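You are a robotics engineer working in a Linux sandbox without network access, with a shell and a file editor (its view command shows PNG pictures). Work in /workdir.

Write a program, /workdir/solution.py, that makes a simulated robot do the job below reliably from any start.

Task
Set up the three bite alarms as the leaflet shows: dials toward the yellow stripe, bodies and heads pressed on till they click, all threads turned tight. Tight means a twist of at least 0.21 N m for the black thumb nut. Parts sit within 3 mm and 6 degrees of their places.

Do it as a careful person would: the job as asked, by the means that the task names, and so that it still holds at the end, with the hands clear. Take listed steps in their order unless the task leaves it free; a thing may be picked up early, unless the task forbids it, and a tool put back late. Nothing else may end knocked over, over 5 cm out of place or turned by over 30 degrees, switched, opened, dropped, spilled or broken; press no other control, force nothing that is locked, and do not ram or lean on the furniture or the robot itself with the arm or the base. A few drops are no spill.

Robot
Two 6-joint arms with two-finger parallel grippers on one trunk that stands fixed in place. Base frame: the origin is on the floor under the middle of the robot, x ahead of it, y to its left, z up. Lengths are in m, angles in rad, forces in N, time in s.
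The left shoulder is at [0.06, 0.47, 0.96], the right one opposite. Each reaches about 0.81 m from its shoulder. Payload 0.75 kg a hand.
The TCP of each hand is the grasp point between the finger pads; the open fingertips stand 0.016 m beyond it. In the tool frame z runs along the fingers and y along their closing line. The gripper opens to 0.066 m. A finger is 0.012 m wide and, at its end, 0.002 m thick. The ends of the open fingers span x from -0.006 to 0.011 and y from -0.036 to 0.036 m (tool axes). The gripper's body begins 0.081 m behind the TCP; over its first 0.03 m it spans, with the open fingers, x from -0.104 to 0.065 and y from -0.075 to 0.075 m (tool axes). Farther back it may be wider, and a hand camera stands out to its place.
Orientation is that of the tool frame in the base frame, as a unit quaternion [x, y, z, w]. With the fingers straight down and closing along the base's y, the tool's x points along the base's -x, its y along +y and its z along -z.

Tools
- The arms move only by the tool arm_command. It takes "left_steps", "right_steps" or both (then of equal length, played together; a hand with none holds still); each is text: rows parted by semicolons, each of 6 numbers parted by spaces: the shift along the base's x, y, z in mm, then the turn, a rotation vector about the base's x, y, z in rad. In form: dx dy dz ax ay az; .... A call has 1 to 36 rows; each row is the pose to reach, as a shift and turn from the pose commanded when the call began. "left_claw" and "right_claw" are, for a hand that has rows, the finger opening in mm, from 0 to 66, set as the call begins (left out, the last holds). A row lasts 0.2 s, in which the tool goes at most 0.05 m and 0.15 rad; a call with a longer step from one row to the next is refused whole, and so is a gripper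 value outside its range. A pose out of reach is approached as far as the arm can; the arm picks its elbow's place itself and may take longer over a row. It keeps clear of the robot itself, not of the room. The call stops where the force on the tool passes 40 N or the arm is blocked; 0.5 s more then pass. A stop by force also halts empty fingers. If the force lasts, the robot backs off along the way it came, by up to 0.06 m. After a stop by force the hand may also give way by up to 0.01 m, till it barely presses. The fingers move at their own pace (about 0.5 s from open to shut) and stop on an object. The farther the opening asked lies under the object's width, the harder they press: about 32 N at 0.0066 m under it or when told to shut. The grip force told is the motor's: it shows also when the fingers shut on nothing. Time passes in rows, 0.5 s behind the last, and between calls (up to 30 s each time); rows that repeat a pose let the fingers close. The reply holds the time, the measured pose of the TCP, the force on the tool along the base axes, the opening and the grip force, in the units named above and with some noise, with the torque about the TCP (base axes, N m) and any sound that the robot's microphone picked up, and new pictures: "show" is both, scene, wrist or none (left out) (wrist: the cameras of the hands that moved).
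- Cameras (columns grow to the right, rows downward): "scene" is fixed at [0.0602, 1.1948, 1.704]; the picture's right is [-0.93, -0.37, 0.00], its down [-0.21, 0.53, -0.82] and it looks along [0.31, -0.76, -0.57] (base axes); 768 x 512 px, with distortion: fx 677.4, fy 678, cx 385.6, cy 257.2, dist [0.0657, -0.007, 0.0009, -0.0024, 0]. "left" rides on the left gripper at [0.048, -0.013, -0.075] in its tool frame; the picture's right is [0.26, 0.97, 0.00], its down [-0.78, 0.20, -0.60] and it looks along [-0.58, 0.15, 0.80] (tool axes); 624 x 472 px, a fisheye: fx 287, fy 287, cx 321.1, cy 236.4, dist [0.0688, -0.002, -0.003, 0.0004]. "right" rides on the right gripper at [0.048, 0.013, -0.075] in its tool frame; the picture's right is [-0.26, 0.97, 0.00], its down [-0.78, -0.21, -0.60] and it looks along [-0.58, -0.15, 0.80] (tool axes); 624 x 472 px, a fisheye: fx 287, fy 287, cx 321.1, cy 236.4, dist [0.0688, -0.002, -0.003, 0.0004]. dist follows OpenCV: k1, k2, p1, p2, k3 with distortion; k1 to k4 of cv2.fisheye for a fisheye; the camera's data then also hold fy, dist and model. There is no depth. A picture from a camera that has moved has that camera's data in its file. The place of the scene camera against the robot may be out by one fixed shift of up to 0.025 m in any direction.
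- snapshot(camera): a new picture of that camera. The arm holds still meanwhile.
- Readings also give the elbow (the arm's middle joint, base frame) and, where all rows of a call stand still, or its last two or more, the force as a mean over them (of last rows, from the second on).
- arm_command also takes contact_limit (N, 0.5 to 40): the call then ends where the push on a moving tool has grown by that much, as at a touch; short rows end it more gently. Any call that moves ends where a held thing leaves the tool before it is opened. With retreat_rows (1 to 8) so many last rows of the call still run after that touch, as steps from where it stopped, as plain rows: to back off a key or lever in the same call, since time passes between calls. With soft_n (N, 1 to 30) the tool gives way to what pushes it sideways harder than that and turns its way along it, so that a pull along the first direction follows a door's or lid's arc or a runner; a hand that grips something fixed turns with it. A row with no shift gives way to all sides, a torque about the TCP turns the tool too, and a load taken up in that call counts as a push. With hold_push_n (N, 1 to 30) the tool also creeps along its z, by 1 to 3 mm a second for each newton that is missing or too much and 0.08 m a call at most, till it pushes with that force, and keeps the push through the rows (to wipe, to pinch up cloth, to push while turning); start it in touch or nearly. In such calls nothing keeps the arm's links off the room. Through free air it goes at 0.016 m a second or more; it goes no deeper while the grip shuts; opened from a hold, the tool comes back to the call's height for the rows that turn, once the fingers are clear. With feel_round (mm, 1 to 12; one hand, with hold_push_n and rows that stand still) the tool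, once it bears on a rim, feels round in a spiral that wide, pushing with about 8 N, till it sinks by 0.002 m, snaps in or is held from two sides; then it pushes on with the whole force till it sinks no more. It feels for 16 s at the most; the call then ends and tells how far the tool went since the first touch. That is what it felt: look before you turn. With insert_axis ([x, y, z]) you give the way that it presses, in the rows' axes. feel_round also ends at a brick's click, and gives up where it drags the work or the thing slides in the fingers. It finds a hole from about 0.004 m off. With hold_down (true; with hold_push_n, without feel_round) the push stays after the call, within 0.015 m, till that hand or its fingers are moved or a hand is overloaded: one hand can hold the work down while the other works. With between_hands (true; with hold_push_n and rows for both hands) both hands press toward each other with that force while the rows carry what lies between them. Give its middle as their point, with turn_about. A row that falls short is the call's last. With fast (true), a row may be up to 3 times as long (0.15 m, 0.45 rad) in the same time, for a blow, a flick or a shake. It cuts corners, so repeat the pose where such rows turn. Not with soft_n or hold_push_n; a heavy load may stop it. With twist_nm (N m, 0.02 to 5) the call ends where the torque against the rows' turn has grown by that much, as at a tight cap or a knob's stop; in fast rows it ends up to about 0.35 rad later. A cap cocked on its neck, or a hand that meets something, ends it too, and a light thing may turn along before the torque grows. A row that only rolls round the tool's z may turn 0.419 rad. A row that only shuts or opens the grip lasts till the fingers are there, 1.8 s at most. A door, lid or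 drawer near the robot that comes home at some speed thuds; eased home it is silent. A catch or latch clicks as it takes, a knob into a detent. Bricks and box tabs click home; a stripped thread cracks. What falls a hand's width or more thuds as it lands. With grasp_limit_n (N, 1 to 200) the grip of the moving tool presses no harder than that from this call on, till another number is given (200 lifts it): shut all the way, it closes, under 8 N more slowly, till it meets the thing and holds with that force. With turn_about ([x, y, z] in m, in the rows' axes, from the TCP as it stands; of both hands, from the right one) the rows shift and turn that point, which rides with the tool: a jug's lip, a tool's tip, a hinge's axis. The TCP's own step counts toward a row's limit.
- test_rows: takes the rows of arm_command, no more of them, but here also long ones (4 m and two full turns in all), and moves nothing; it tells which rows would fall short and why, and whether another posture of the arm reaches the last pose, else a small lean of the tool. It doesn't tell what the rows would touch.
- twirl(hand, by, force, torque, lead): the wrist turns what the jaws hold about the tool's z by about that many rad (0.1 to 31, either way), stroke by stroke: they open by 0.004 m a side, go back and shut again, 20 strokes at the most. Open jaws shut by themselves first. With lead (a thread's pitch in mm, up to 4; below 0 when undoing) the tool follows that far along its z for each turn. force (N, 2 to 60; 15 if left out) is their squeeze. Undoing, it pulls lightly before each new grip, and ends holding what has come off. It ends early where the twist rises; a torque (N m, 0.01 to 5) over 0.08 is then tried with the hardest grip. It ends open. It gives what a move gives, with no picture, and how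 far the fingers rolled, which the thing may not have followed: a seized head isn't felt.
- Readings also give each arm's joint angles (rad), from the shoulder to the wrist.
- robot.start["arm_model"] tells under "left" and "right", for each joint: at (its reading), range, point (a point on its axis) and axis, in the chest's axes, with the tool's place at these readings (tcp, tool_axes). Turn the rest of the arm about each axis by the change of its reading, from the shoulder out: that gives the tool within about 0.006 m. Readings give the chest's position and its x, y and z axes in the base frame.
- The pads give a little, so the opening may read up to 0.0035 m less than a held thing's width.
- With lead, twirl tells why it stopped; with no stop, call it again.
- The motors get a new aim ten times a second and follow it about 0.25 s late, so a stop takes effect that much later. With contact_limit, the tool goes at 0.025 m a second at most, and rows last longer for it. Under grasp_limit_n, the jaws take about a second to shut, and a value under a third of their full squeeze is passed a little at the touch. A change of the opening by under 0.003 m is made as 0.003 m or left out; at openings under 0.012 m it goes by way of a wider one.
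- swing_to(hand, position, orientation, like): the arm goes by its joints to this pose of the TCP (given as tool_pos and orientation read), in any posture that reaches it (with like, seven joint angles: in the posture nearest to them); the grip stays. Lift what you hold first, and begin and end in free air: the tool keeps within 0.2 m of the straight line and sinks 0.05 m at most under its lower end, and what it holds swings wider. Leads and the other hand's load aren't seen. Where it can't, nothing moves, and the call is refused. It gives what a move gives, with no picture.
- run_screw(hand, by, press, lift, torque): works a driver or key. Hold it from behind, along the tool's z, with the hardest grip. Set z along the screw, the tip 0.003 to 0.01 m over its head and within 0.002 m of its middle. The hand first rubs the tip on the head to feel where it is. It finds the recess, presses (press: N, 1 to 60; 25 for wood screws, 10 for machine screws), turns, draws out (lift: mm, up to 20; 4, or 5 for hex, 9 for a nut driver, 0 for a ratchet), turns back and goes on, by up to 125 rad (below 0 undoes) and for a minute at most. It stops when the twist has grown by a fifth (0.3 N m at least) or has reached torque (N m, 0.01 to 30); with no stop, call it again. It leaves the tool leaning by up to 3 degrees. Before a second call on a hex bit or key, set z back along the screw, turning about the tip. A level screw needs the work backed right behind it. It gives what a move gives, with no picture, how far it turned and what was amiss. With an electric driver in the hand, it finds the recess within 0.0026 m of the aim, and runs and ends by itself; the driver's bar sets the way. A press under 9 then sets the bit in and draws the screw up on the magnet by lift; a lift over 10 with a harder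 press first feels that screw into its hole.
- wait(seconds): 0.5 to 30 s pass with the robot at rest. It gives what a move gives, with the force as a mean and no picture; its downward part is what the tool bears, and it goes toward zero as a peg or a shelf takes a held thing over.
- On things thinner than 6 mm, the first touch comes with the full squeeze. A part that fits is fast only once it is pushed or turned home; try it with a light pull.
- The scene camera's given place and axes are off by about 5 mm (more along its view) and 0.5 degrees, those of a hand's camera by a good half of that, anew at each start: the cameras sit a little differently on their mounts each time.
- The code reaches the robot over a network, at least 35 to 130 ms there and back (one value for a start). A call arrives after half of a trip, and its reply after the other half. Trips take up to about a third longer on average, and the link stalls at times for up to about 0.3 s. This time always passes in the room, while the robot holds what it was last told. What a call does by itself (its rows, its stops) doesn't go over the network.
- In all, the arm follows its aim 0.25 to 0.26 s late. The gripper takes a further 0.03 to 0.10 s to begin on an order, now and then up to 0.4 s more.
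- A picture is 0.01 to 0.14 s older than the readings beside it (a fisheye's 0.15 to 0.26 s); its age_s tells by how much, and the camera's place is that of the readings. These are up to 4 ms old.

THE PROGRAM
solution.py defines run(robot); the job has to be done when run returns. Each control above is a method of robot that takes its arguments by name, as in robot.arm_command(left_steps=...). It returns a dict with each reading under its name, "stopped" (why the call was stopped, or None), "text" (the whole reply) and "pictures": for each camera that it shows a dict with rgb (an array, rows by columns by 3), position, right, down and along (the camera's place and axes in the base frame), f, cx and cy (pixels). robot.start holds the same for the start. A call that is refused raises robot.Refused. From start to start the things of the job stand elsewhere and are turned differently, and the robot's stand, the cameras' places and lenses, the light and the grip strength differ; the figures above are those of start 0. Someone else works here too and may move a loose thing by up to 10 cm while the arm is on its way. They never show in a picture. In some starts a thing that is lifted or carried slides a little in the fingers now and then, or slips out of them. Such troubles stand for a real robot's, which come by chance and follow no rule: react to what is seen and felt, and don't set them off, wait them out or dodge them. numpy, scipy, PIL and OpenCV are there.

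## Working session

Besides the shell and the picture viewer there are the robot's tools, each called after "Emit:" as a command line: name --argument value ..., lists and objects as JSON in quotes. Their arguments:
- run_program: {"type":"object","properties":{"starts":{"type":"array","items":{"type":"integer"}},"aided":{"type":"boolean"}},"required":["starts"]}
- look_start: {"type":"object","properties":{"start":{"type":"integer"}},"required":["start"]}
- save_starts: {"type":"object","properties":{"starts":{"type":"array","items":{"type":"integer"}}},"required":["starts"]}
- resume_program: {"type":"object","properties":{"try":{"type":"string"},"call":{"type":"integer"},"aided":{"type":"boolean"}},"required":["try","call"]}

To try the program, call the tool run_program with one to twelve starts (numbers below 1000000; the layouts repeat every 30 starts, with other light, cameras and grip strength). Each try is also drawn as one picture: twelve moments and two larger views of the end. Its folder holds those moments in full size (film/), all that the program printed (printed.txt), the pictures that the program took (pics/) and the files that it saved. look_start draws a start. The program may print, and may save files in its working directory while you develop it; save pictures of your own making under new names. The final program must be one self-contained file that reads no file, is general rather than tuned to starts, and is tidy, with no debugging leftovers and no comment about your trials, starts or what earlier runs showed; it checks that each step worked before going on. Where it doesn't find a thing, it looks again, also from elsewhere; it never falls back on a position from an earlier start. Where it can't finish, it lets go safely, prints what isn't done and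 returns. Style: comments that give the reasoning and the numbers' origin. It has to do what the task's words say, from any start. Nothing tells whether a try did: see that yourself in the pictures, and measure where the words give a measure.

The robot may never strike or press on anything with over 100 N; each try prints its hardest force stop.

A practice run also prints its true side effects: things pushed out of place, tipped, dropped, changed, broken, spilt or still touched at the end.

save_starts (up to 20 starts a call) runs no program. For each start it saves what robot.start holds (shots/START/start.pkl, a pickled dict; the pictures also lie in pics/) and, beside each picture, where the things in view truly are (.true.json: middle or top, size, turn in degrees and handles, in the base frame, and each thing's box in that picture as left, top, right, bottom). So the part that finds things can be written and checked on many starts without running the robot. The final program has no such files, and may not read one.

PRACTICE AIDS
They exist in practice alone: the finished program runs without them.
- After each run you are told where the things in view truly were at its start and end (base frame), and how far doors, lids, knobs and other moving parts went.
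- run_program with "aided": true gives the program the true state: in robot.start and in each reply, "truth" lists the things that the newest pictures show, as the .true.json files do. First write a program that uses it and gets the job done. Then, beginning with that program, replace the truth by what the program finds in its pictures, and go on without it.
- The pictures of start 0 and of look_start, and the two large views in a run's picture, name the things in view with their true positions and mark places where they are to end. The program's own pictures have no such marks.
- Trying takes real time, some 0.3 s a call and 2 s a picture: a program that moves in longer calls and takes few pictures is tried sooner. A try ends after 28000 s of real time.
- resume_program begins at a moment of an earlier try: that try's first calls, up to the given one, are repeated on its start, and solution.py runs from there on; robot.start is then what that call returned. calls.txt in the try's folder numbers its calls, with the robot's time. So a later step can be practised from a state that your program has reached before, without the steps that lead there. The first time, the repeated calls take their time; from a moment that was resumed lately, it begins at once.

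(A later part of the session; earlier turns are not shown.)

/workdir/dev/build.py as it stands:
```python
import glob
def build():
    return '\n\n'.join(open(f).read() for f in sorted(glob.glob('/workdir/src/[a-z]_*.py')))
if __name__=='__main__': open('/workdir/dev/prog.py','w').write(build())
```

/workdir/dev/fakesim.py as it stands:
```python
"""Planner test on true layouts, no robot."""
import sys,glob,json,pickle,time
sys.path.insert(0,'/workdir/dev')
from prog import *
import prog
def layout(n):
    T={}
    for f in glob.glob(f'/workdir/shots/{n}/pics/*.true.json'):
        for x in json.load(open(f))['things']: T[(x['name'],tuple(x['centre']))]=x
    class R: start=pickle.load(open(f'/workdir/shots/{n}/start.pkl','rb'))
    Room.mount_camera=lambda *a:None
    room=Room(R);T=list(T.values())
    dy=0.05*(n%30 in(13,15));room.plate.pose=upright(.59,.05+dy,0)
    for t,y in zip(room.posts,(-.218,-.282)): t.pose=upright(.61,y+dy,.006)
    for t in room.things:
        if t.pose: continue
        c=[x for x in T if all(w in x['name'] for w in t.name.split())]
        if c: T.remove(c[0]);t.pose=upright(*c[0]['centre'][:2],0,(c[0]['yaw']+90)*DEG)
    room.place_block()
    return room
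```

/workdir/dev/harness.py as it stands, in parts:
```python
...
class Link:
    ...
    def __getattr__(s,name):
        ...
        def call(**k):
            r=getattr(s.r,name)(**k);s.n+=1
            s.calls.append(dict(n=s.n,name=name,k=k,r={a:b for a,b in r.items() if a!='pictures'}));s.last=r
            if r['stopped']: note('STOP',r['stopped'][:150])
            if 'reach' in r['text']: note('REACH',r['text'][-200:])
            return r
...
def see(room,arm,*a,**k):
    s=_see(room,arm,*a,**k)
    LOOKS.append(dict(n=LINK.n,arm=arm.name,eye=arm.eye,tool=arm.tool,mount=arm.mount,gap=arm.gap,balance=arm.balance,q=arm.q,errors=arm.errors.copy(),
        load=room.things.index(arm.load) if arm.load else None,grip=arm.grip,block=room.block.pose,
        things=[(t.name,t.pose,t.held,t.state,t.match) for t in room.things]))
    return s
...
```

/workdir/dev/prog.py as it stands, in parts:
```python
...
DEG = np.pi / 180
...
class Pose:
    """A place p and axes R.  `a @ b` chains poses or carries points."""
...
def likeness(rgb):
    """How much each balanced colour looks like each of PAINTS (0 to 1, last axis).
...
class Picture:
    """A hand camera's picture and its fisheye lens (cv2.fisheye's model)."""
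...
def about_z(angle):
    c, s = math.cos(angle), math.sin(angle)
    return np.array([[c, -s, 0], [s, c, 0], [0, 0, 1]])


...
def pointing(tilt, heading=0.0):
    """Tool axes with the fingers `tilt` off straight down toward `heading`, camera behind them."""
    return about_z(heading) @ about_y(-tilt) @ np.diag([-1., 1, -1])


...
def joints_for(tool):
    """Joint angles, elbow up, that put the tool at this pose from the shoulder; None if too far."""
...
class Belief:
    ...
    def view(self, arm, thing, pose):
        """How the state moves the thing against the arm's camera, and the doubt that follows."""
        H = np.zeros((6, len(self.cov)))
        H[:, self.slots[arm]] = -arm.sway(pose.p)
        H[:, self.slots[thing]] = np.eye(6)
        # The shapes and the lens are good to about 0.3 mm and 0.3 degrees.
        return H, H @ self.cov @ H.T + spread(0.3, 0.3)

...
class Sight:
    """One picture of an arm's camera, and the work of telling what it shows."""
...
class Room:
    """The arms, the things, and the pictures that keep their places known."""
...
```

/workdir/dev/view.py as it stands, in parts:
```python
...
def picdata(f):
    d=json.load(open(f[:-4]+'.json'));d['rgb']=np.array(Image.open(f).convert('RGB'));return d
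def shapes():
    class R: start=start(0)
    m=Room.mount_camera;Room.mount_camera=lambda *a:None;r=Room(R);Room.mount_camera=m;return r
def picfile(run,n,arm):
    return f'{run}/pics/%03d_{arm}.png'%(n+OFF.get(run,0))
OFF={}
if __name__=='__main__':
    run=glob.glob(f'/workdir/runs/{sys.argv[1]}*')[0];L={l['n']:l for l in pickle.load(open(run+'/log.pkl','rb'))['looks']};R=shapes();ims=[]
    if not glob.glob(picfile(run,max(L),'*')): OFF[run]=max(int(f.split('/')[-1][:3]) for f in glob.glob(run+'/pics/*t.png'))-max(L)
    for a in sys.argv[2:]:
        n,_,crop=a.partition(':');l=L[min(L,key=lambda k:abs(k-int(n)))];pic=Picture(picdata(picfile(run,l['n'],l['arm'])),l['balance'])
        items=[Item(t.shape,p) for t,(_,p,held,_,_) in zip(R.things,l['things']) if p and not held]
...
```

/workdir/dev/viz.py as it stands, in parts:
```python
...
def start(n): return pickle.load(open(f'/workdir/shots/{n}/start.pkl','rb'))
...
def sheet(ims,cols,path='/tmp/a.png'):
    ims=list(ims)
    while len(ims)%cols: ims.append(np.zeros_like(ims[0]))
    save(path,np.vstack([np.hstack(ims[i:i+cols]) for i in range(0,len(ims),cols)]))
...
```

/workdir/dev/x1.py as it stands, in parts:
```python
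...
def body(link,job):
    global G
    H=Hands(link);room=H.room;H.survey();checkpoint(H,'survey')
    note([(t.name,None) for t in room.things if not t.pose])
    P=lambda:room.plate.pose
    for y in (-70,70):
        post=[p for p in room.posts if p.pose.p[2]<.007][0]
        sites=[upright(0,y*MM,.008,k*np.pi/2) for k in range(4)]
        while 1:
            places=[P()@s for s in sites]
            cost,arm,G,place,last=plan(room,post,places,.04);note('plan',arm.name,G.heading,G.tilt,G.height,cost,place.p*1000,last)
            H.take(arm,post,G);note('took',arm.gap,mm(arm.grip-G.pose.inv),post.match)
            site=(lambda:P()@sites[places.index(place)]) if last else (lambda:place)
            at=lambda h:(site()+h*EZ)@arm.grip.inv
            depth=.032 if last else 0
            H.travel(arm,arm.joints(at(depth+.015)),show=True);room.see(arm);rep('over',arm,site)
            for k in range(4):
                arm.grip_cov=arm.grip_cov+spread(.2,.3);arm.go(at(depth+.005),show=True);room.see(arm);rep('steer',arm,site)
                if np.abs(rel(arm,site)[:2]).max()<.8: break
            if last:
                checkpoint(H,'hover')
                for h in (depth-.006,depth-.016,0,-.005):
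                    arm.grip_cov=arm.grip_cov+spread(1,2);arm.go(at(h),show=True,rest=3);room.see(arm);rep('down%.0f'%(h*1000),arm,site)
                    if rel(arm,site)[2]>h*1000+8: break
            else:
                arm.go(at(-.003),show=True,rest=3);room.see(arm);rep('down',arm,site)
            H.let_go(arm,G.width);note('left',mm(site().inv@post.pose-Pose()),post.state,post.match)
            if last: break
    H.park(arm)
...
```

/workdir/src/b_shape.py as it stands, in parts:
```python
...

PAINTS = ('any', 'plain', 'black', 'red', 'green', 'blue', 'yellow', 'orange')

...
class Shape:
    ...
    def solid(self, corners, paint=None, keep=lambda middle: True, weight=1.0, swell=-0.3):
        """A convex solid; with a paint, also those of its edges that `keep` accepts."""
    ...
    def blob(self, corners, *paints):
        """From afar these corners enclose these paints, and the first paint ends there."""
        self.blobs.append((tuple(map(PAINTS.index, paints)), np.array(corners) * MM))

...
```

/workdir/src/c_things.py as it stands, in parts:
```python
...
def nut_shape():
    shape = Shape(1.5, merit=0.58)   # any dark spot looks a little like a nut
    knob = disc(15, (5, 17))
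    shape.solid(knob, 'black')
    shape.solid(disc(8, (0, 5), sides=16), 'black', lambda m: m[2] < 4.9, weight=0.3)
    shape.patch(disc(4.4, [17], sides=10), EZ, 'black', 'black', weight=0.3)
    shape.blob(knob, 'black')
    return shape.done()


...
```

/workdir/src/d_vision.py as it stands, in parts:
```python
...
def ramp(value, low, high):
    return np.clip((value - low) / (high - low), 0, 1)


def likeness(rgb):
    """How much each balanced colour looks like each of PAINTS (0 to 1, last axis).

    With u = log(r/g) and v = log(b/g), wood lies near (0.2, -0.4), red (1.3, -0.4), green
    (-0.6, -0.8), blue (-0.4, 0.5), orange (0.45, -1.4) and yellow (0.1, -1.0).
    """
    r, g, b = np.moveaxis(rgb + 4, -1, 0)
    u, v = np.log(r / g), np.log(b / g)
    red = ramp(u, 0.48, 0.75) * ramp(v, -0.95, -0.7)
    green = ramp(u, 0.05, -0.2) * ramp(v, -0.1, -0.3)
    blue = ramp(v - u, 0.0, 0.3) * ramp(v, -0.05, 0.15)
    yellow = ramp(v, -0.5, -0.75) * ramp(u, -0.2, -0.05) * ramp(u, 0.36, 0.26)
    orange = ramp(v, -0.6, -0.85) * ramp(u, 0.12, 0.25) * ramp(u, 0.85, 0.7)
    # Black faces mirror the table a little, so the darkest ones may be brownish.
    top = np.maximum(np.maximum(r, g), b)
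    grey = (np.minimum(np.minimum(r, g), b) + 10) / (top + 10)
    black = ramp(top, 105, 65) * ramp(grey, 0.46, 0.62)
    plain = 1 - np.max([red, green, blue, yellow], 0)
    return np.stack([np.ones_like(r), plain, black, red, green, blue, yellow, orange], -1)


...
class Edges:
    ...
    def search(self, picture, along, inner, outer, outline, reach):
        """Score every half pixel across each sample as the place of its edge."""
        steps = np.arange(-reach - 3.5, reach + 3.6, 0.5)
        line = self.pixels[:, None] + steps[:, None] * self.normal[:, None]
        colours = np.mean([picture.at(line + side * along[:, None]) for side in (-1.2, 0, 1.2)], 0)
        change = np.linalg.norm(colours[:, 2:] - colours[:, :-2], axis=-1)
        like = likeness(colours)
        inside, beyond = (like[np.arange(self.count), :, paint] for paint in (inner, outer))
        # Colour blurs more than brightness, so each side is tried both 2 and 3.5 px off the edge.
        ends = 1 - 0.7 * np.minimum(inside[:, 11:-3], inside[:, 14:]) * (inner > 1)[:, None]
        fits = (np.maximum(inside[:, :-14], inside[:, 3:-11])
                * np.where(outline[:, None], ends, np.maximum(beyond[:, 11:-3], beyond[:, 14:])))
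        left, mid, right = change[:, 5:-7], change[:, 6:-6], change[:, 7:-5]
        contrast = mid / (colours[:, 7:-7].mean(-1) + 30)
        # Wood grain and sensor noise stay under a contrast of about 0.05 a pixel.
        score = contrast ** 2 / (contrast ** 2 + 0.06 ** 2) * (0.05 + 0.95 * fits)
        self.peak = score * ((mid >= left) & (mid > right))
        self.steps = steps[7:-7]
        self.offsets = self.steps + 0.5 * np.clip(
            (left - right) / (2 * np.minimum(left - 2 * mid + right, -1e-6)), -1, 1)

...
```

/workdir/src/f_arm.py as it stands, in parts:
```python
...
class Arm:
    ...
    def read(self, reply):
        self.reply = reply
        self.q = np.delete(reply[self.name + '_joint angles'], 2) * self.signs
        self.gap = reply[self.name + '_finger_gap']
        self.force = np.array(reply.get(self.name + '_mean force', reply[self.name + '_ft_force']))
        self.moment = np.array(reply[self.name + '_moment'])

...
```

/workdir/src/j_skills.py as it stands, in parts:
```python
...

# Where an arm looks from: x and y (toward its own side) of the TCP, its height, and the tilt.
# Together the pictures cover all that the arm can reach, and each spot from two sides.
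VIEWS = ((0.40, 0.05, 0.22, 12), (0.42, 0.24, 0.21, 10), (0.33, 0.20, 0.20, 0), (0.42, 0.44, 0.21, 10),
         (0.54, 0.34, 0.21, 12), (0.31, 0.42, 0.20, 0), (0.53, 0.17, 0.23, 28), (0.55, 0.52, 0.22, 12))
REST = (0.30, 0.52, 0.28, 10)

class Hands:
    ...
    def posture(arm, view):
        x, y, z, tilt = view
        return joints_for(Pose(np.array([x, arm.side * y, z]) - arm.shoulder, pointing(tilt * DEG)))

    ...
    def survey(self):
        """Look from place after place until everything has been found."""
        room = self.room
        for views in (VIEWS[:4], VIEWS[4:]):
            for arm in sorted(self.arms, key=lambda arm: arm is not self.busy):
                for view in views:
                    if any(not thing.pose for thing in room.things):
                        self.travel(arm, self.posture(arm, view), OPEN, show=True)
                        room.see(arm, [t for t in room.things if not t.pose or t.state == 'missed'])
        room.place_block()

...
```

View /tmp/a.png

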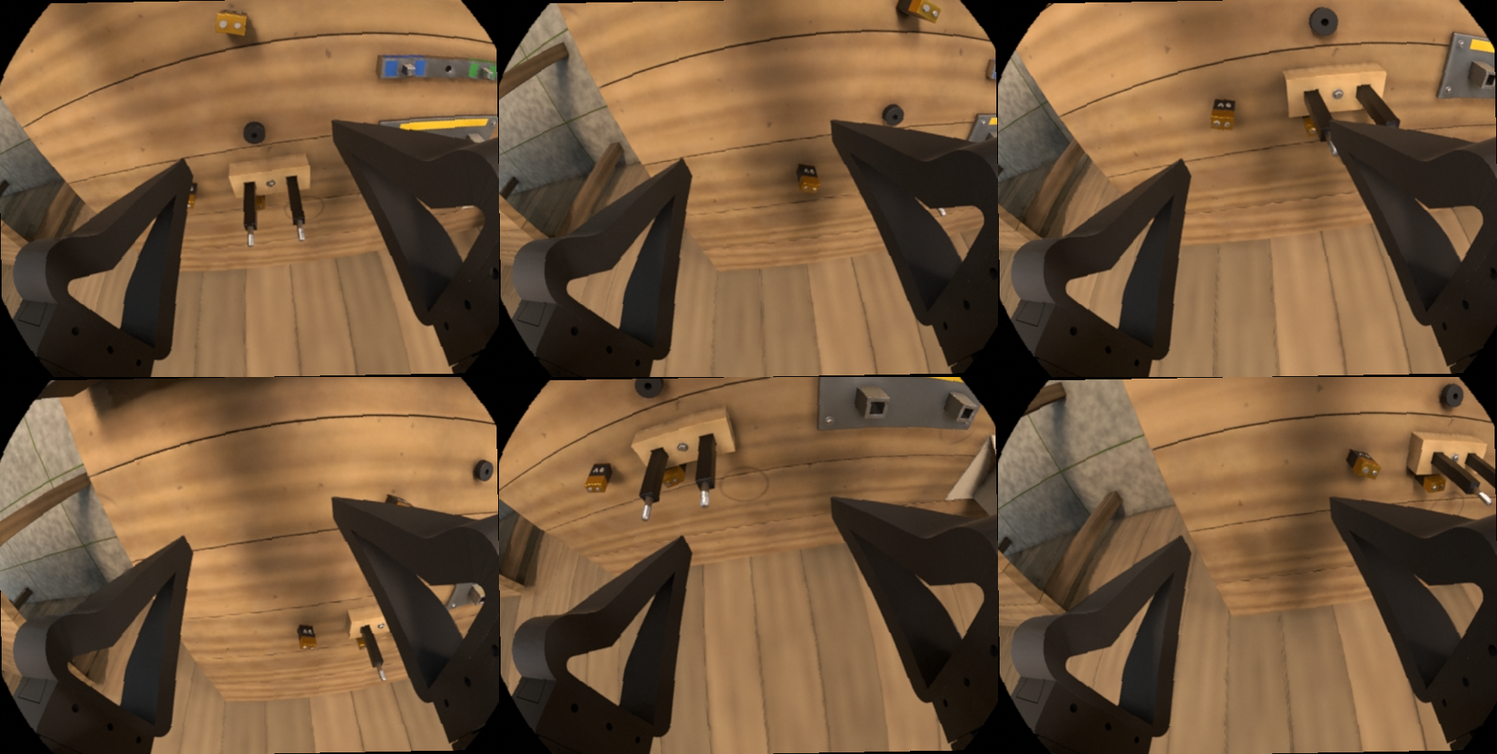

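```bash
cd /workdir && python - <<'E'
s=open('dev/harness.py').read()
s=s.replace("s.calls.append(dict(n=s.n,name=name,k=k,","s.calls.append(dict(n=s.n,name=name,k=k,pics=list(r.get('pictures',{})),")
open('dev/harness.py','w').write(s)
s=open('dev/view.py').read()
s=s.replace('''def picfile(run,n,arm):
    return f'{run}/pics/%03d_{arm}.png'%(n+OFF.get(run,0))
OFF={}
''','''def picmap(run,log):
    ns=[c['n'] for c in log['calls'] if c.get('pics',c['k'].get('show','none')!='none')]
    fs=sorted(glob.glob(run+'/pics/*t.png'),key=lambda f:int(f.split('/')[-1].split('_')[0]))
    return dict(zip(ns[::-1],fs[::-1]))
def getrun(tag):
    run=glob.glob(f'/workdir/runs/{tag}*')[0];log=pickle.load(open(run+'/log.pkl','rb'));return run,log,picmap(run,log)
''')
s=s.replace('''    run=glob.glob(f'/workdir/runs/{sys.argv[1]}*')[0];L={l['n']:l for l in pickle.load(open(run+'/log.pkl','rb'))['looks']};R=shapes();ims=[]
    if not glob.glob(picfile(run,max(L),'*')): OFF[run]=max(int(f.split('/')[-1][:3]) for f in glob.glob(run+'/pics/*t.png'))-max(L)
''','''    run,log,PM=getrun(sys.argv[1]);L={l['n']:l for l in log['looks']};R=shapes();ims=[]
''').replace("picfile(run,l['n'],l['arm'])","PM[l['n']]")
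open('dev/view.py','w').write(s)
E
cat > dev/rs.py <<'E'
"""Replay the survey pictures of a run through Room.see: rs.py RUN"""
import sys;sys.path.insert(0,'/workdir/dev')
from view import *
def fresh(run):
    n=int(run.split('start')[-1].split('_')[0])
    class R: start=dict(globals()['start'](n%30))
    R.start['pictures']={a:picdata(f'{run}/pics/000_{a}.png') for a in('left','right')}
    return Room(R)
def feed(room,c,PM):
    name='left' if 'left_steps' in c['k'] else 'right';arm=room.arms[name=='right']
    arm.read(dict(c['r'],pictures={name:picdata(PM[c['n']])}));return arm
if __name__=='__main__':
    run,log,PM=getrun(sys.argv[1]);room=fresh(run)
    _w=Sight.weigh
    def weigh(s,thing,pose,score):
        r=_w(s,thing,pose,score)
        if thing.name in sys.argv[2:]: print('   ',thing.name,(pose.p*1000).round(),'score %.2f worth %.1f'%(score,r[0]))
        return r
    Sight.weigh=weigh
    _g=Sight.guesses
    def guesses(s,thing,*a):
        r=list(_g(s,thing,*a));b=max(r,key=lambda g:g[0])
        if thing.name in sys.argv[2:]: print('  guess',thing.name,(b[1].p*1000).round(),'%.2f'%b[0])
        return r
    Sight.guesses=guesses
    for c in log['calls']:
        if c['n'] in PM:
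            arm=feed(room,c,PM);room.see(arm,[t for t in room.things if not t.pose or t.state=='missed']);print(c['n'],[t.name for t in room.things if not t.pose])
            if all(t.pose for t in room.things) or c['n']>22: break
E
python dev/rs.py 009 post 2>&1 | cut -c1-150 | tail -60
```

```text
9 ['post', 'post', 'battery', 'battery', 'nut']
  guess post [ 324. -128.    6.] 0.35
  guess post [ 424. -720.    6.] 0.60
    post [ 424. -720.    6.] score 0.60 worth 0.0
  guess post [ 621. -218.    6.] 0.56
  guess post [ 610. -281.    6.] 0.57
10 ['post', 'post', 'battery', 'battery', 'nut']
  guess post [ 529. -140.    6.] 0.18
  guess post [ 520. -648.    6.] 0.40
  guess post [ 543. -402.    6.] 0.20
  guess post [ 528. -140.    6.] 0.18
  guess post [ 520. -648.    6.] 0.40
11 ['post', 'post', 'battery', 'nut']
  guess post [574. -76.   6.] 0.22
  guess post [ 611. -217.    6.] 0.45
  guess post [ 612. -281.    6.] 0.50
  guess post [ 668. -698.    6.] 0.66
    post [ 668. -698.    6.] score 0.66 worth 0.0
12 ['post', 'post', 'battery', 'nut']
  guess post [ 315. -193.    6.] 0.23
  guess post [ 619. -278.    6.] 0.72
    post [ 619. -278.    6.] score 0.72 worth 0.0
13 ['post', 'post', 'battery', 'nut']
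  guess post [564. -56.   6.] 0.33
  guess post [573.  66.   6.] 0.35
  guess post [562. -54.   6.] 0.35
  guess post [ 620. -222.    6.] 0.61
    post [ 620. -222.    6.] score 0.61 worth 0.0
  guess post [ 619. -290.    6.] 0.57
  guess post [688. 227.   6.] 0.22
  guess post [ 666. -614.    6.] 0.62
    post [ 666. -614.    6.] score 0.62 worth 0.0
    post [ 666. -614.    6.] score 0.62 worth -0.0
    post [ 666. -614.    6.] score 0.62 worth 0.0
    post [ 666. -614.    6.] score 0.61 worth 0.0
  guess post [ 661. -602.    6.] 0.66
    post [ 661. -602.    6.] score 0.66 worth 0.0
    post [ 661. -602.    6.] score 0.66 worth 0.0
    post [ 661. -602.    6.] score 0.65 worth -0.0
14 ['post', 'post', 'battery', 'nut']
  guess post [ 470. -675.    6.] 0.14
  guess post [ 621. -263.    6.] 0.52
  guess post [ 614. -274.    6.] 0.54
  guess post [ 660. -784.    6.] 0.38
  guess post [ 622. -953.    6.] 0.34
15 ['post', 'post', 'battery', 'nut']
  guess post [578.  42.   6.] 0.12
  guess post [568. 165.   6.] 0.23
  guess post [575. 163.   6.] 0.25
  guess post [662. 727.   6.] 0.58
17 ['post', 'post', 'battery', 'nut']
  guess post [411. 106.   6.] 0.28
18 ['post', 'post', 'battery', 'nut']
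  guess post [565.  27.   6.] 0.34
  guess post [572.  19.   6.] 0.34
  guess post [571. 145.   6.] 0.25
  guess post [568. 146.   6.] 0.24
  guess post [689. 712.   6.] 0.56
19 ['post', 'post', 'battery', 'nut']
20 ['post', 'post', 'battery', 'nut']
```

```bash
cd /workdir && cat > /tmp/z.py <<'E'
import sys;sys.path.insert(0,'/workdir/dev')
from rs import *
run,log,PM=getrun('009');room=fresh(run);arm=room.arms[1]
ims=[]
for n,c in((9,(335,255)),(12,(435,130)),(14,(235,120))):
    pic=Picture(picdata(PM[n]),arm.balance);x,y=c
    a=pic.rgb[y-60:y+60,x-70:x+70];l=likeness(a)
    ims+= [cv2.resize(np.clip(a*1.3,0,255),None,fx=3,fy=3,interpolation=0),cv2.resize(np.repeat(l[...,2:3],3,2)*255,None,fx=3,fy=3,interpolation=0)]
    d=a[a.max(-1)<75];print(np.percentile(d,[10,50,90],axis=0).round(), arm.balance)
sheet(ims[0::2]+ims[1::2],3)
E
python /tmp/z.py
```

```text
[[35. 24. 12.]
 [38. 27. 16.]
 [60. 41. 25.]] [1.12 1.13 1.13]
[[48. 35. 21.]
 [55. 42. 31.]
 [72. 57. 44.]] [1.12 1.13 1.13]
[[38. 26. 14.]
 [44. 31. 19.]
 [63. 43. 28.]] [1.12 1.13 1.13]
```

View /tmp/a.png

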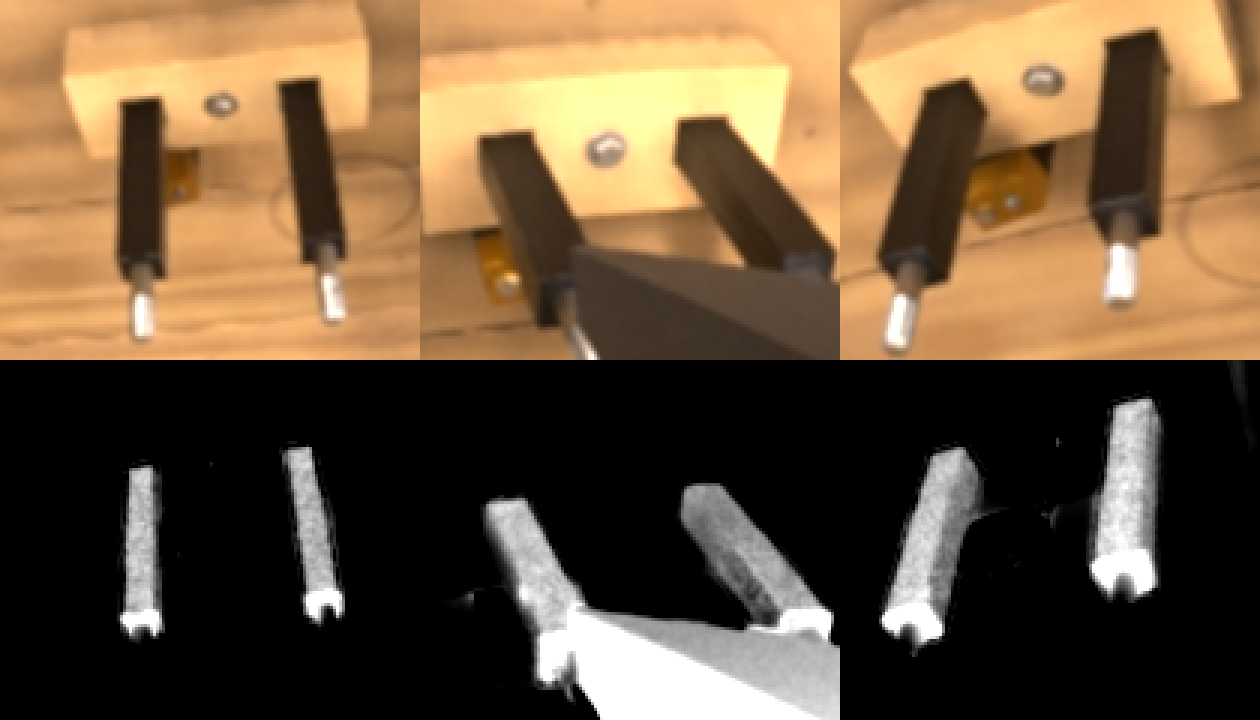

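```bash
cd /workdir && python - <<'E'
s=open('src/d_vision.py').read()
s=s.replace("black = ramp(top, 105, 65) * ramp(grey, 0.46, 0.62)","black = np.maximum(ramp(top, 105, 65) * ramp(grey, 0.46, 0.62),\n                       ramp(top, 75, 55) * ramp(grey, 0.39, 0.48))")
open('src/d_vision.py','w').write(s)
s=open('src/j_skills.py').read()
s=s.replace('''and the tilt.
''','''the tilt and the roll.
''').replace('''VIEWS = ((0.40, 0.05, 0.22, 12), (0.42, 0.24, 0.21, 10), (0.33, 0.20, 0.20, 0), (0.42, 0.44, 0.21, 10),
         (0.54, 0.34, 0.21, 12), (0.31, 0.42, 0.20, 0), (0.53, 0.17, 0.23, 28), (0.55, 0.52, 0.22, 12))
REST = (0.30, 0.52, 0.28, 10)''','''VIEWS = ((0.40, 0.05, 0.22, 12, 0), (0.27, 0.15, 0.20, 0, 0), (0.42, 0.24, 0.21, 10, 0),
         (0.42, 0.44, 0.21, 10, 0), (0.54, 0.34, 0.21, 12, 0), (0.29, 0.40, 0.20, 0, 0),
         (0.53, 0.17, 0.23, 28, 0), (0.55, 0.52, 0.22, 12, 0),
         (0.64, 0.28, 0.19, 35, 150), (0.50, 0.18, 0.19, 30, 150), (0.58, 0.46, 0.19, 30, 150))
REST = (0.30, 0.52, 0.28, 10, 0)''').replace('''        x, y, z, tilt = view
        return joints_for(Pose(np.array([x, arm.side * y, z]) - arm.shoulder, pointing(tilt * DEG)))''','''        x, y, z, tilt, roll = view
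        return joints_for(Pose(np.array([x, arm.side * y, z]) - arm.shoulder,
                               pointing(tilt * DEG) @ about_z(-arm.side * roll * DEG)))''').replace("(VIEWS[:4], VIEWS[4:])","(VIEWS[:5], VIEWS[5:])")
open('src/j_skills.py','w').write(s)
E
python dev/build.py; python dev/rs.py 009 | tail -12 | cut -c1-100; cat > /tmp/z.py <<'E'
import sys;sys.path.insert(0,'/workdir/dev')
from rs import *
r=shapes()
for a in r.arms:
    print(a.limits.T)
    for v in VIEWS: print(v,Hands.posture(a,v))
E
python /tmp/z.py
```

```text
8 ['post', 'post', 'battery', 'battery', 'nut']
9 ['battery', 'battery', 'nut']
10 ['battery', 'battery', 'nut']
11 ['battery', 'nut']
12 ['battery', 'nut']
13 ['battery', 'nut']
14 ['battery', 'nut']
15 ['battery', 'nut']
17 ['battery', 'nut']
18 ['battery', 'nut']
19 ['battery', 'nut']
20 ['battery', 'nut']
[[-2.95 -1.72  0.13 -2.95 -1.73 -2.95]
 [ 2.95  1.12  3.01  2.95  2.1   2.95]]
(0.4, 0.05, 0.22, 12, 0) [-0.95  0.59  1.05  0.17  1.38 -0.98]
(0.27, 0.15, 0.2, 0, 0) [-0.99  0.15  1.79  0.    1.2  -0.99]
(0.42, 0.24, 0.21, 10, 0) [-0.62  0.19  1.71  0.11  1.1  -0.66]
(0.42, 0.44, 0.21, 10, 0) [-0.09 -0.03  2.    0.02  1.   -0.1 ]
(0.54, 0.34, 0.21, 12, 0) [-0.29  0.38  1.43  0.07  1.13 -0.31]
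(0.29, 0.4, 0.2, 0, 0) [-0.3  -0.3   2.3   0.    1.14 -0.3 ]
(0.53, 0.17, 0.23, 28, 0) [-0.67  0.46  1.3   0.35  1.02 -0.8 ]
(0.55, 0.52, 0.22, 12, 0) [ 0.11  0.35  1.44 -0.03  1.14  0.12]
(0.64, 0.28, 0.19, 35, 150) [-0.39  0.58  1.27  0.33  0.74  3.1 ]
(0.5, 0.18, 0.19, 30, 150) [-0.71  0.39  1.57  0.46  0.83  2.71]
(0.58, 0.46, 0.19, 30, 150) [-0.02  0.31  1.69  0.02  0.62 -2.66]
[[-2.95 -1.72  0.13 -2.95 -1.73 -2.95]
 [ 2.95  1.12  3.01  2.95  2.1   2.95]]
(0.4, 0.05, 0.22, 12, 0) [ 0.95  0.59  1.05 -0.17  1.38  0.98]
(0.27, 0.15, 0.2, 0, 0) [0.99 0.15 1.79 0.   1.2  0.99]
(0.42, 0.24, 0.21, 10, 0) [ 0.62  0.19  1.71 -0.11  1.1   0.66]
(0.42, 0.44, 0.21, 10, 0) [ 0.09 -0.03  2.   -0.02  1.    0.1 ]
(0.54, 0.34, 0.21, 12, 0) [ 0.29  0.38  1.43 -0.07  1.13  0.31]
(0.29, 0.4, 0.2, 0, 0) [ 0.3  -0.3   2.3   0.    1.14  0.3 ]
(0.53, 0.17, 0.23, 28, 0) [ 0.67  0.46  1.3  -0.35  1.02  0.8 ]
(0.55, 0.52, 0.22, 12, 0) [-0.11  0.35  1.44  0.03  1.14 -0.12]
(0.64, 0.28, 0.19, 35, 150) [ 0.39  0.58  1.27 -0.33  0.74 -3.1 ]
(0.5, 0.18, 0.19, 30, 150) [ 0.71  0.39  1.57 -0.46  0.83 -2.71]
(0.58, 0.46, 0.19, 30, 150) [ 0.02  0.31  1.69 -0.02  0.62  2.66]
```

```bash
cd /workdir && sed -i 's/about_z(-arm.side \* roll/about_z(arm.side * roll/' src/j_skills.py && python dev/build.py && python dev/dry.py 0 && sed -i 's/    H=Hands(link);room=H.room;H.survey()/    H=Hands(link);room=H.room;H.survey()/' dev/x1.py && cp dev/x1.py solution.py
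```

```text
dry: 2s cpu, 110s robot
```

Emit:
run_program --starts '[0]'

```text
start 0: the program ran to its end; ended at 188 s after 72 calls; force stops 0; side effects: none; picture: runs/010_start0/film.png
truly, at the start (base frame, m): square post middle [0.61, -0.218, 0.81], turned -90.0 degrees; square post middle [0.61, -0.282, 0.81], turned -90.0 degrees; buzz bar middle [0.456, 0.081, 0.754], turned -90.0 degrees; alarm battery middle [0.384, -0.256, 0.764], turned -110.0 degrees; alarm battery middle [0.646, -0.279, 0.764], turned -81.0 degrees; alarm battery middle [0.617, -0.39, 0.764], turned -111.0 degrees; black thumb nut middle [0.34, -0.107, 0.748], turned -102.0 degrees; black thumb nut middle [0.529, -0.26, 0.748], turned -106.0 degrees; red alarm body middle [0.459, 0.381, 0.773], turned -72.0 degrees; red alarm head middle [0.577, 0.453, 0.77], turned -70.0 degrees; green alarm body middle [0.469, 0.481, 0.773], turned -116.0 degrees; green alarm head middle [0.541, 0.275, 0.77], turned -89.0 degrees; blue alarm body middle [0.372, 0.25, 0.773], turned -97.0 degrees; blue alarm head middle [0.531, 0.347, 0.77], turned -122.0 degrees
truly, at the end (base frame, m): square post middle [0.61, -0.218, 0.81], turned -90.0 degrees; square post middle [0.59, 0.12, 0.812], turned -91.0 degrees; buzz bar middle [0.456, 0.081, 0.754], turned -90.0 degrees; alarm battery middle [0.384, -0.256, 0.764], turned -110.0 degrees; alarm battery middle [0.646, -0.279, 0.764], turned -81.0 degrees; alarm battery middle [0.617, -0.39, 0.764], turned -111.0 degrees; black thumb nut middle [0.34, -0.107, 0.748], turned -102.0 degrees; black thumb nut middle [0.529, -0.26, 0.748], turned -106.0 degrees; red alarm body middle [0.459, 0.381, 0.773], turned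 -72.0 degrees; red alarm head middle [0.577, 0.453, 0.77], turned -70.0 degrees; green alarm body middle [0.469, 0.481, 0.773], turned -116.0 degrees; green alarm head middle [0.541, 0.275, 0.77], turned -89.0 degrees; blue alarm body middle [0.372, 0.25, 0.773], turned -97.0 degrees; blue alarm head middle [0.531, 0.347, 0.77], turned -122.0 degrees
```

```bash
cd /workdir && cut -c1-180 runs/010_start0/notes.txt; ls runs/010_start0
```

```text
 26 [('battery', None), ('nut', None)]
 26 plan right 90 60 85 1.364830076918805 [588.2 -23.5   7.6] True
 32 took 0.015 [-1.8 -0.7  1.4 -0.9 -1.9 -1.2] 0.7690731135232485
 33 over [-1.3  0.3 48.8  0.  -0.2 -0.8] F [ -8.9 -10.8   1.2] m0.78 seen grip [-2.  -0.9  1.7 -0.1 -2.  -0.7] 
 34 steer [ 0.7 -1.2 33.5 -1.1 -0.1 -0.5] F [ 5.7  8.2 -1.5] m0.80 seen grip [-1.9 -0.9  1.7  0.1 -1.4 -0.4] 
 35 steer [ 2.1 -1.3 34.  -0.8 -0.3 -0.5] F [11.5 14.4 -5. ] m0.84 seen grip [-1.8 -0.8  1.5  0.3 -0.9 -0.2] 
 36 steer [ 2.3 -0.9 34.7 -0.6 -0.1 -0.6] F [ 9.6 11.9 -5. ] m0.85 seen grip [-1.7 -0.8  1.3  0.5 -0.7 -0.1] 
 37 steer [-0.3  0.1 34.7 -0.2  0.2  0.1] F [ 7.1  8.9 -2.2] m0.86 seen grip [-1.6 -0.7  1.2  0.5 -0.6 -0. ] 
 38 down26 [ 0.6  0.5 22.8 -0.1  0.1 -0.6] F [-6.4 -8.2  3. ] m0.82 seen grip [-1.3 -0.1  0.8  0.6 -0.4  0.5] 
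 39 down16 [ 0.3  0.5 15.   0.5  0.4 -0.7] F [2.1 2.5 2.9] m0.81 seen grip [-1.1  0.2  0.5  0.9 -0.3  1. ] 
 40 down0 [-0.   0.9  0.2  0.3 -0.2  0.2] F [-4.6 -5.2  3.2] m0.76 seen grip [-1.   0.1  0.4  0.7 -0.1  0.8] 
 41 down-5 [ 0.3  1.5  0.   0.4 -0.3  0.2] F [-7.2 -6.2  6.3] m0.79 seen grip [-1.  -0.2  0.3  0.8 -0.   0.6] 
 43 left [ 0.2  1.2 -0.7  1.  -0.1  0.1] seen 0.8601421430829508
 43 plan right 90 60 85 4.264209434624677 [330. 100.   0.] False
 47 took 0.015 [ 0.4  1.5 -1.5 -0.4  0.4  1.1] 0.8164911025391717
 48 over [-5.1 -0.4 14.2  0.   0.5 -0.2] F [-6.2 -8.7  2.4] m0.80 seen grip [ 0.1  1.4 -1.  -0.7  0.1  0.9] 
 49 steer [-1.8 -0.2  3.9 -0.2  0.3 -0.1] F [-7.3 -8.4  2.1] m0.78 seen grip [ 0.1  1.4 -0.9 -0.8 -0.   0.8] 
 50 steer [ 0.2  0.9  6.6  0.1 -0.   0.2] F [-4.9 -4.7 -0.8] m0.78 seen grip [ 0.1  1.4 -0.9 -0.9 -0.1  0.7] 
 51 steer [-2.1 -0.6  3.3  0.   0.5 -0.1] F [ 4.4  4.5 -1.4] m0.79 seen grip [ 0.1  1.4 -0.7 -0.9 -0.2  0.7] 
 52 steer [-0.6 -0.2  4.9  0.1  0.3 -0.1] F [-4.3 -4.9 -0.7] m0.79 seen grip [ 0.   1.4 -0.7 -0.9 -0.2  0.7] 
 53 down [ 1.7  1.5  1.9  0.4  0.2 -0.4] F [-7.5 -9.3  7. ] m0.82 seen grip [ 0.   1.4 -0.7 -1.  -0.1  0.6] 
 55 left [ 1.9  2.7  1.7  0.3 -0.  -0.2] seen 0.8880499145568541
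 55 plan left 0 30 85 0.45171351461805737 [591.5 114.9   8. ] True
 60 took 0.015 [-2.  -0.1  0.9 -0.3 -1.1 -0.6] 0.7177212159770656
 61 over [ 0.4 -0.5 45.8 -0.  -0.   0.2] F [-12.1   9.8  -0.9] m0.65 seen grip [-1.9  0.   1.  -0.6 -1.  -0.9] 
 62 steer [-1.1  1.2 33.6 -0.1 -0.1  0.4] F [ 3.3 -3.   2.7] m0.63 seen grip [-1.9 -0.   0.9 -0.6 -0.9 -1.1] 
 63 steer [ 1.3 -0.2 39.6 -0.  -0.3  0.1] F [-8.6  7.4 -3.3] m0.65 seen grip [-1.8  0.   0.9 -0.7 -0.8 -1.2] 
 64 steer [-0.9  0.8 33.4  0.1  0.4 -0.2] F [ 7.4 -6.4 -0.4] m0.64 seen grip [-1.6  0.   0.9 -0.7 -0.3 -1.3] 
 65 steer [ 0.5  1.5 36.3 -0.1  0.2  0.3] F [ 5.5 -4.1 -5.1] m0.65 seen grip [-1.5  0.   0.9 -0.7  0.  -1.4] 
 66 down26 [-0.1  0.4 23.9 -0.2  0.2  0.1] F [ 3.  -2.3  2.8] m0.64 seen grip [-0.1 -0.   1.6 -0.8  0.5 -1.5] 
 67 down16 [-0.6  0.4 15.9 -0.3  0.4  0.4] F [ 2.8 -3.4  2.9] m0.62 seen grip [ 0.2  0.   1.5 -0.8  0.7 -1.6] 
 68 down0 [-0.   0.2 -0.4 -0.3  0.4 -0.2] F [ 2.4 -2.9  3.4] m0.66 seen grip [ 0.5 -0.   1.8 -0.5  1.3 -1.3] 
 69 down-5 [ 0.5  0.1 -0.9  0.3  0.5 -0.6] F [ 1.5 -3.1  9.7] m0.73 seen grip [ 1.1  0.6  1.7 -0.4  2.2 -0.6] 
 71 left [ 1.3 -0.4 -0.8  0.  -1.2 -0.6] seen 0.8177715888547669
calls.txt
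cp_026_survey.pkl
cp_037_hover.pkl
cp_065_hover.pkl
film
film.png
log.pkl
notes.txt
pics
printed.txt
solution.py
```

```bash
cd /workdir && python dev/view.py 010 9 10 17 18 30 37 2>&1 | tail -3
```

```text
(no output)
```

View /tmp/a.png

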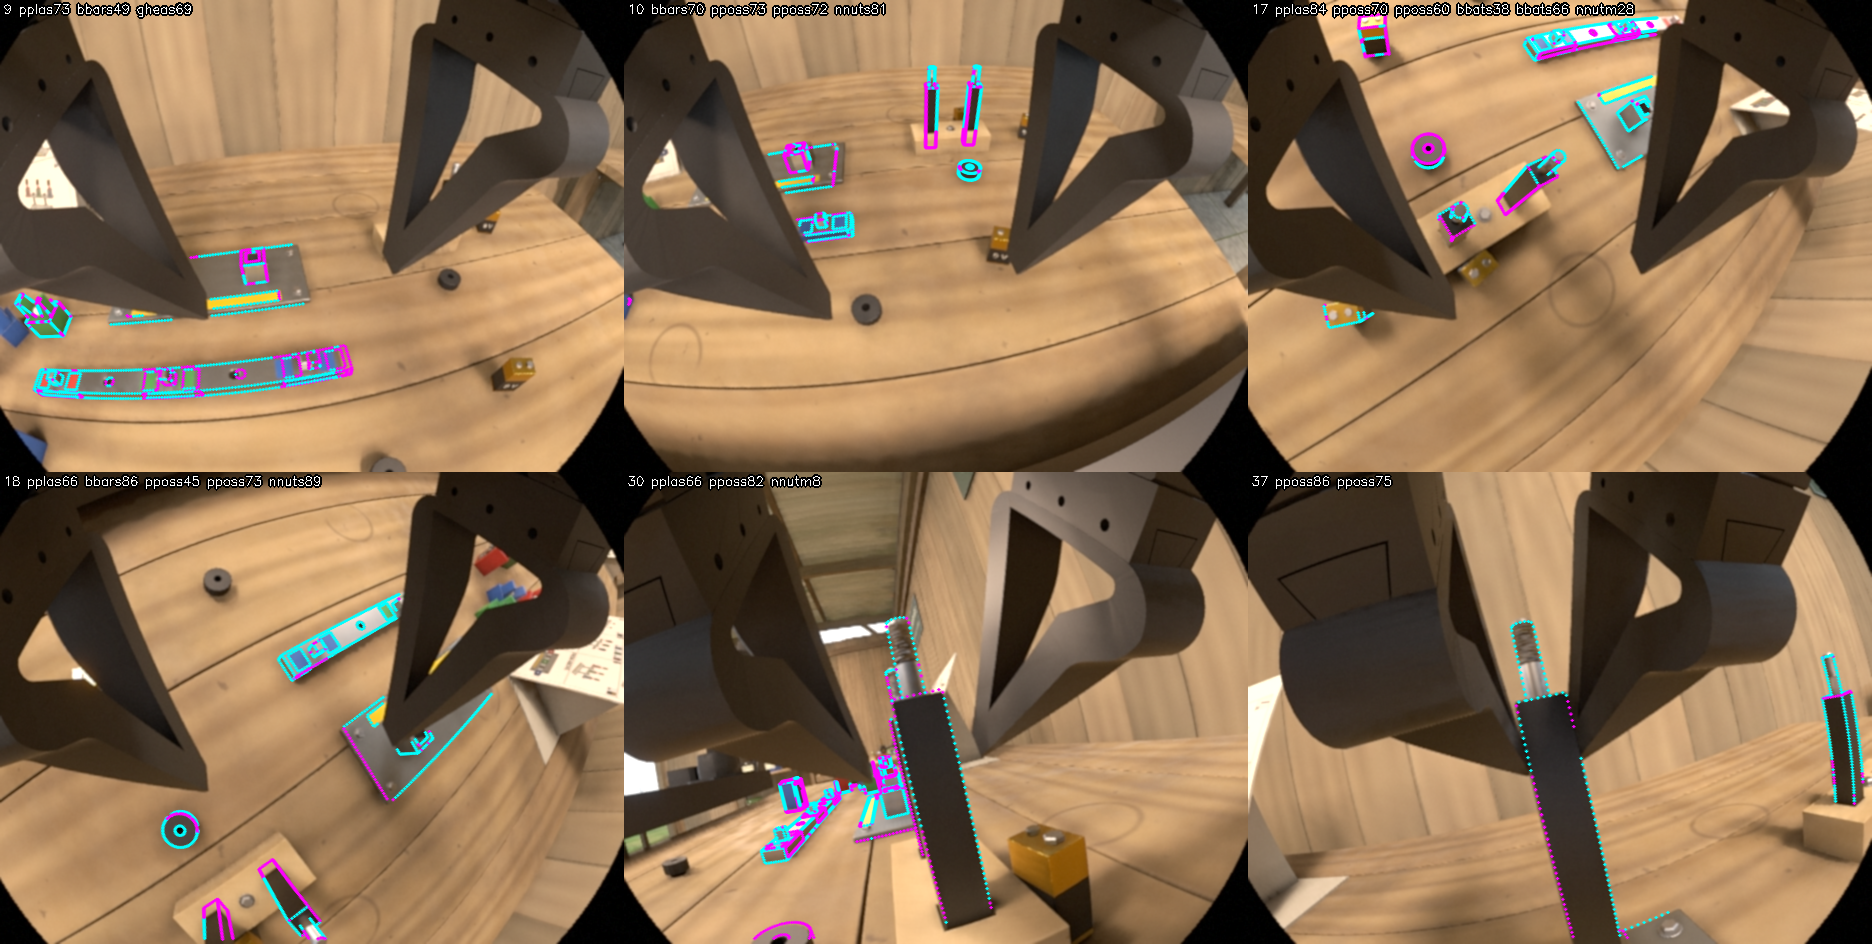

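```bash
cd /workdir && python - <<'E'
s=open('src/b_shape.py').read()
s=s.replace("('any', 'plain', 'black',","('any', 'plain', 'dull', 'black',")
open('src/b_shape.py','w').write(s)
s=open('src/d_vision.py').read()
s=s.replace("""    plain = 1 - np.max""","""    # A level black face mirrors the sky and may be as light as mid grey.
    dull = np.maximum(black, ramp(top, 165, 130) * ramp(grey, 0.66, 0.76))
    plain = 1 - np.max""").replace("plain, black, red","plain, dull, black, red").replace("(inner > 1)","(inner > 2)")
open('src/d_vision.py','w').write(s)
s=open('src/c_things.py').read()
s=s.replace("shape.solid(knob, 'black')","shape.solid(knob, 'dull')").replace("shape.blob(knob, 'black')","shape.blob(knob, 'dull')").replace("EZ, 'black', 'black', weight=0.3)","EZ, 'dull', 'dull', weight=0.3)")
open('src/c_things.py','w').write(s)
E
python dev/build.py; python dev/rs.py 010 nut battery | awk '/guess/{if($NF<0.45)next}1' | cut -c1-100 | sed -n '1,200p' | uniq | tail -70
```

```text
    battery [ 387. -238.    0.] score 0.71 worth 0.0
    battery [ 392. -238.    0.] score 0.67 worth -0.0
9 ['blue head', 'post', 'post', 'battery', 'battery', 'battery', 'nut']
  guess nut [ 521. -261.    0.] 0.92
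    nut [ 521. -261.    0.] score 0.92 worth 10.2
  guess nut [577.   5.   0.] 0.57
  guess nut [ 795. -257.    0.] 0.55
  guess nut [ 801. -356.    0.] 0.63
    nut [ 801. -356.    0.] score 0.63 worth 0.0
  guess battery [ 382. -254.    0.] 0.69
    battery [ 382. -254.    0.] score 0.69 worth 0.0
    battery [ 380. -253.    0.] score 0.67 worth -0.0
  guess battery [ 636. -278.    0.] 0.84
    battery [ 636. -278.    0.] score 0.84 worth -0.0
    battery [ 643. -280.    0.] score 0.83 worth -0.0
    battery [ 643. -280.    0.] score 0.82 worth -0.0
    battery [ 636. -278.    0.] score 0.80 worth -0.0
  guess battery [ 379. -253.    0.] 0.69
    battery [ 379. -253.    0.] score 0.69 worth 0.0
    battery [ 379. -253.    0.] score 0.67 worth -0.0
  guess battery [ 642. -279.    0.] 0.85
    battery [ 642. -279.    0.] score 0.85 worth -0.0
    battery [ 642. -279.    0.] score 0.77 worth -0.0
    battery [ 642. -276.    0.] score 0.77 worth -0.0
    battery [ 642. -276.    0.] score 0.70 worth -0.0
10 ['blue head', 'battery', 'battery', 'battery']
  guess battery [ 380. -257.    0.] 0.79
    battery [ 380. -257.    0.] score 0.79 worth 6.0
    battery [ 380. -257.    0.] score 0.66 worth 4.9
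    battery [ 383. -253.    0.] score 0.65 worth -0.0
    battery [ 379. -251.    0.] score 0.61 worth 0.0
  guess battery [ 637. -272.    0.] 0.59
  guess battery [ 638. -272.    0.] 0.59
11 ['blue head', 'battery', 'battery']
  guess battery [ 609. -392.    0.] 0.83
    battery [ 609. -392.    0.] score 0.83 worth 8.4
    battery [ 609. -394.    0.] score 0.82 worth 8.1
    battery [ 609. -394.    0.] score 0.76 worth 7.1
    battery [ 606. -392.    0.] score 0.72 worth 0.0
12 ['blue head', 'battery']
13 ['blue head', 'battery']
  guess battery [ 611. -393.    0.] 0.92
    battery [ 611. -393.    0.] score 0.92 worth 4.4
    battery [ 611. -393.    0.] score 0.90 worth 2.3
    battery [ 611. -393.    0.] score 0.88 worth 2.8
    battery [ 611. -393.    0.] score 0.84 worth 3.6
14 ['blue head', 'battery']
  guess battery [ 642. -273.   -0.] 0.82
    battery [ 642. -273.   -0.] score 0.82 worth 0.0
    battery [ 640. -277.    0.] score 0.80 worth -0.0
    battery [ 644. -276.   -0.] score 0.79 worth 0.0
    battery [ 644. -276.   -0.] score 0.79 worth -0.0
15 ['blue head', 'battery']
  guess battery [ 642. -283.    0.] 0.85
    battery [ 642. -283.    0.] score 0.85 worth 0.0
    battery [ 642. -283.    0.] score 0.73 worth -0.0
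    battery [ 645. -279.    0.] score 0.68 worth -0.0
16 ['blue head', 'battery']
  guess battery [ 642. -275.    0.] 0.57
17 ['blue head', 'battery']
18 ['blue head', 'battery']
  guess battery [ 398. -272.    0.] 0.53
  guess battery [ 386. -263.    0.] 0.75
    battery [ 386. -263.    0.] score 0.75 worth 0.0
    battery [ 388. -268.   -0.] score 0.69 worth -0.0
    battery [ 385. -266.    0.] score 0.69 worth 0.0
19 ['blue head', 'battery']
21 ['battery']
22 ['battery']
23 ['battery']
```

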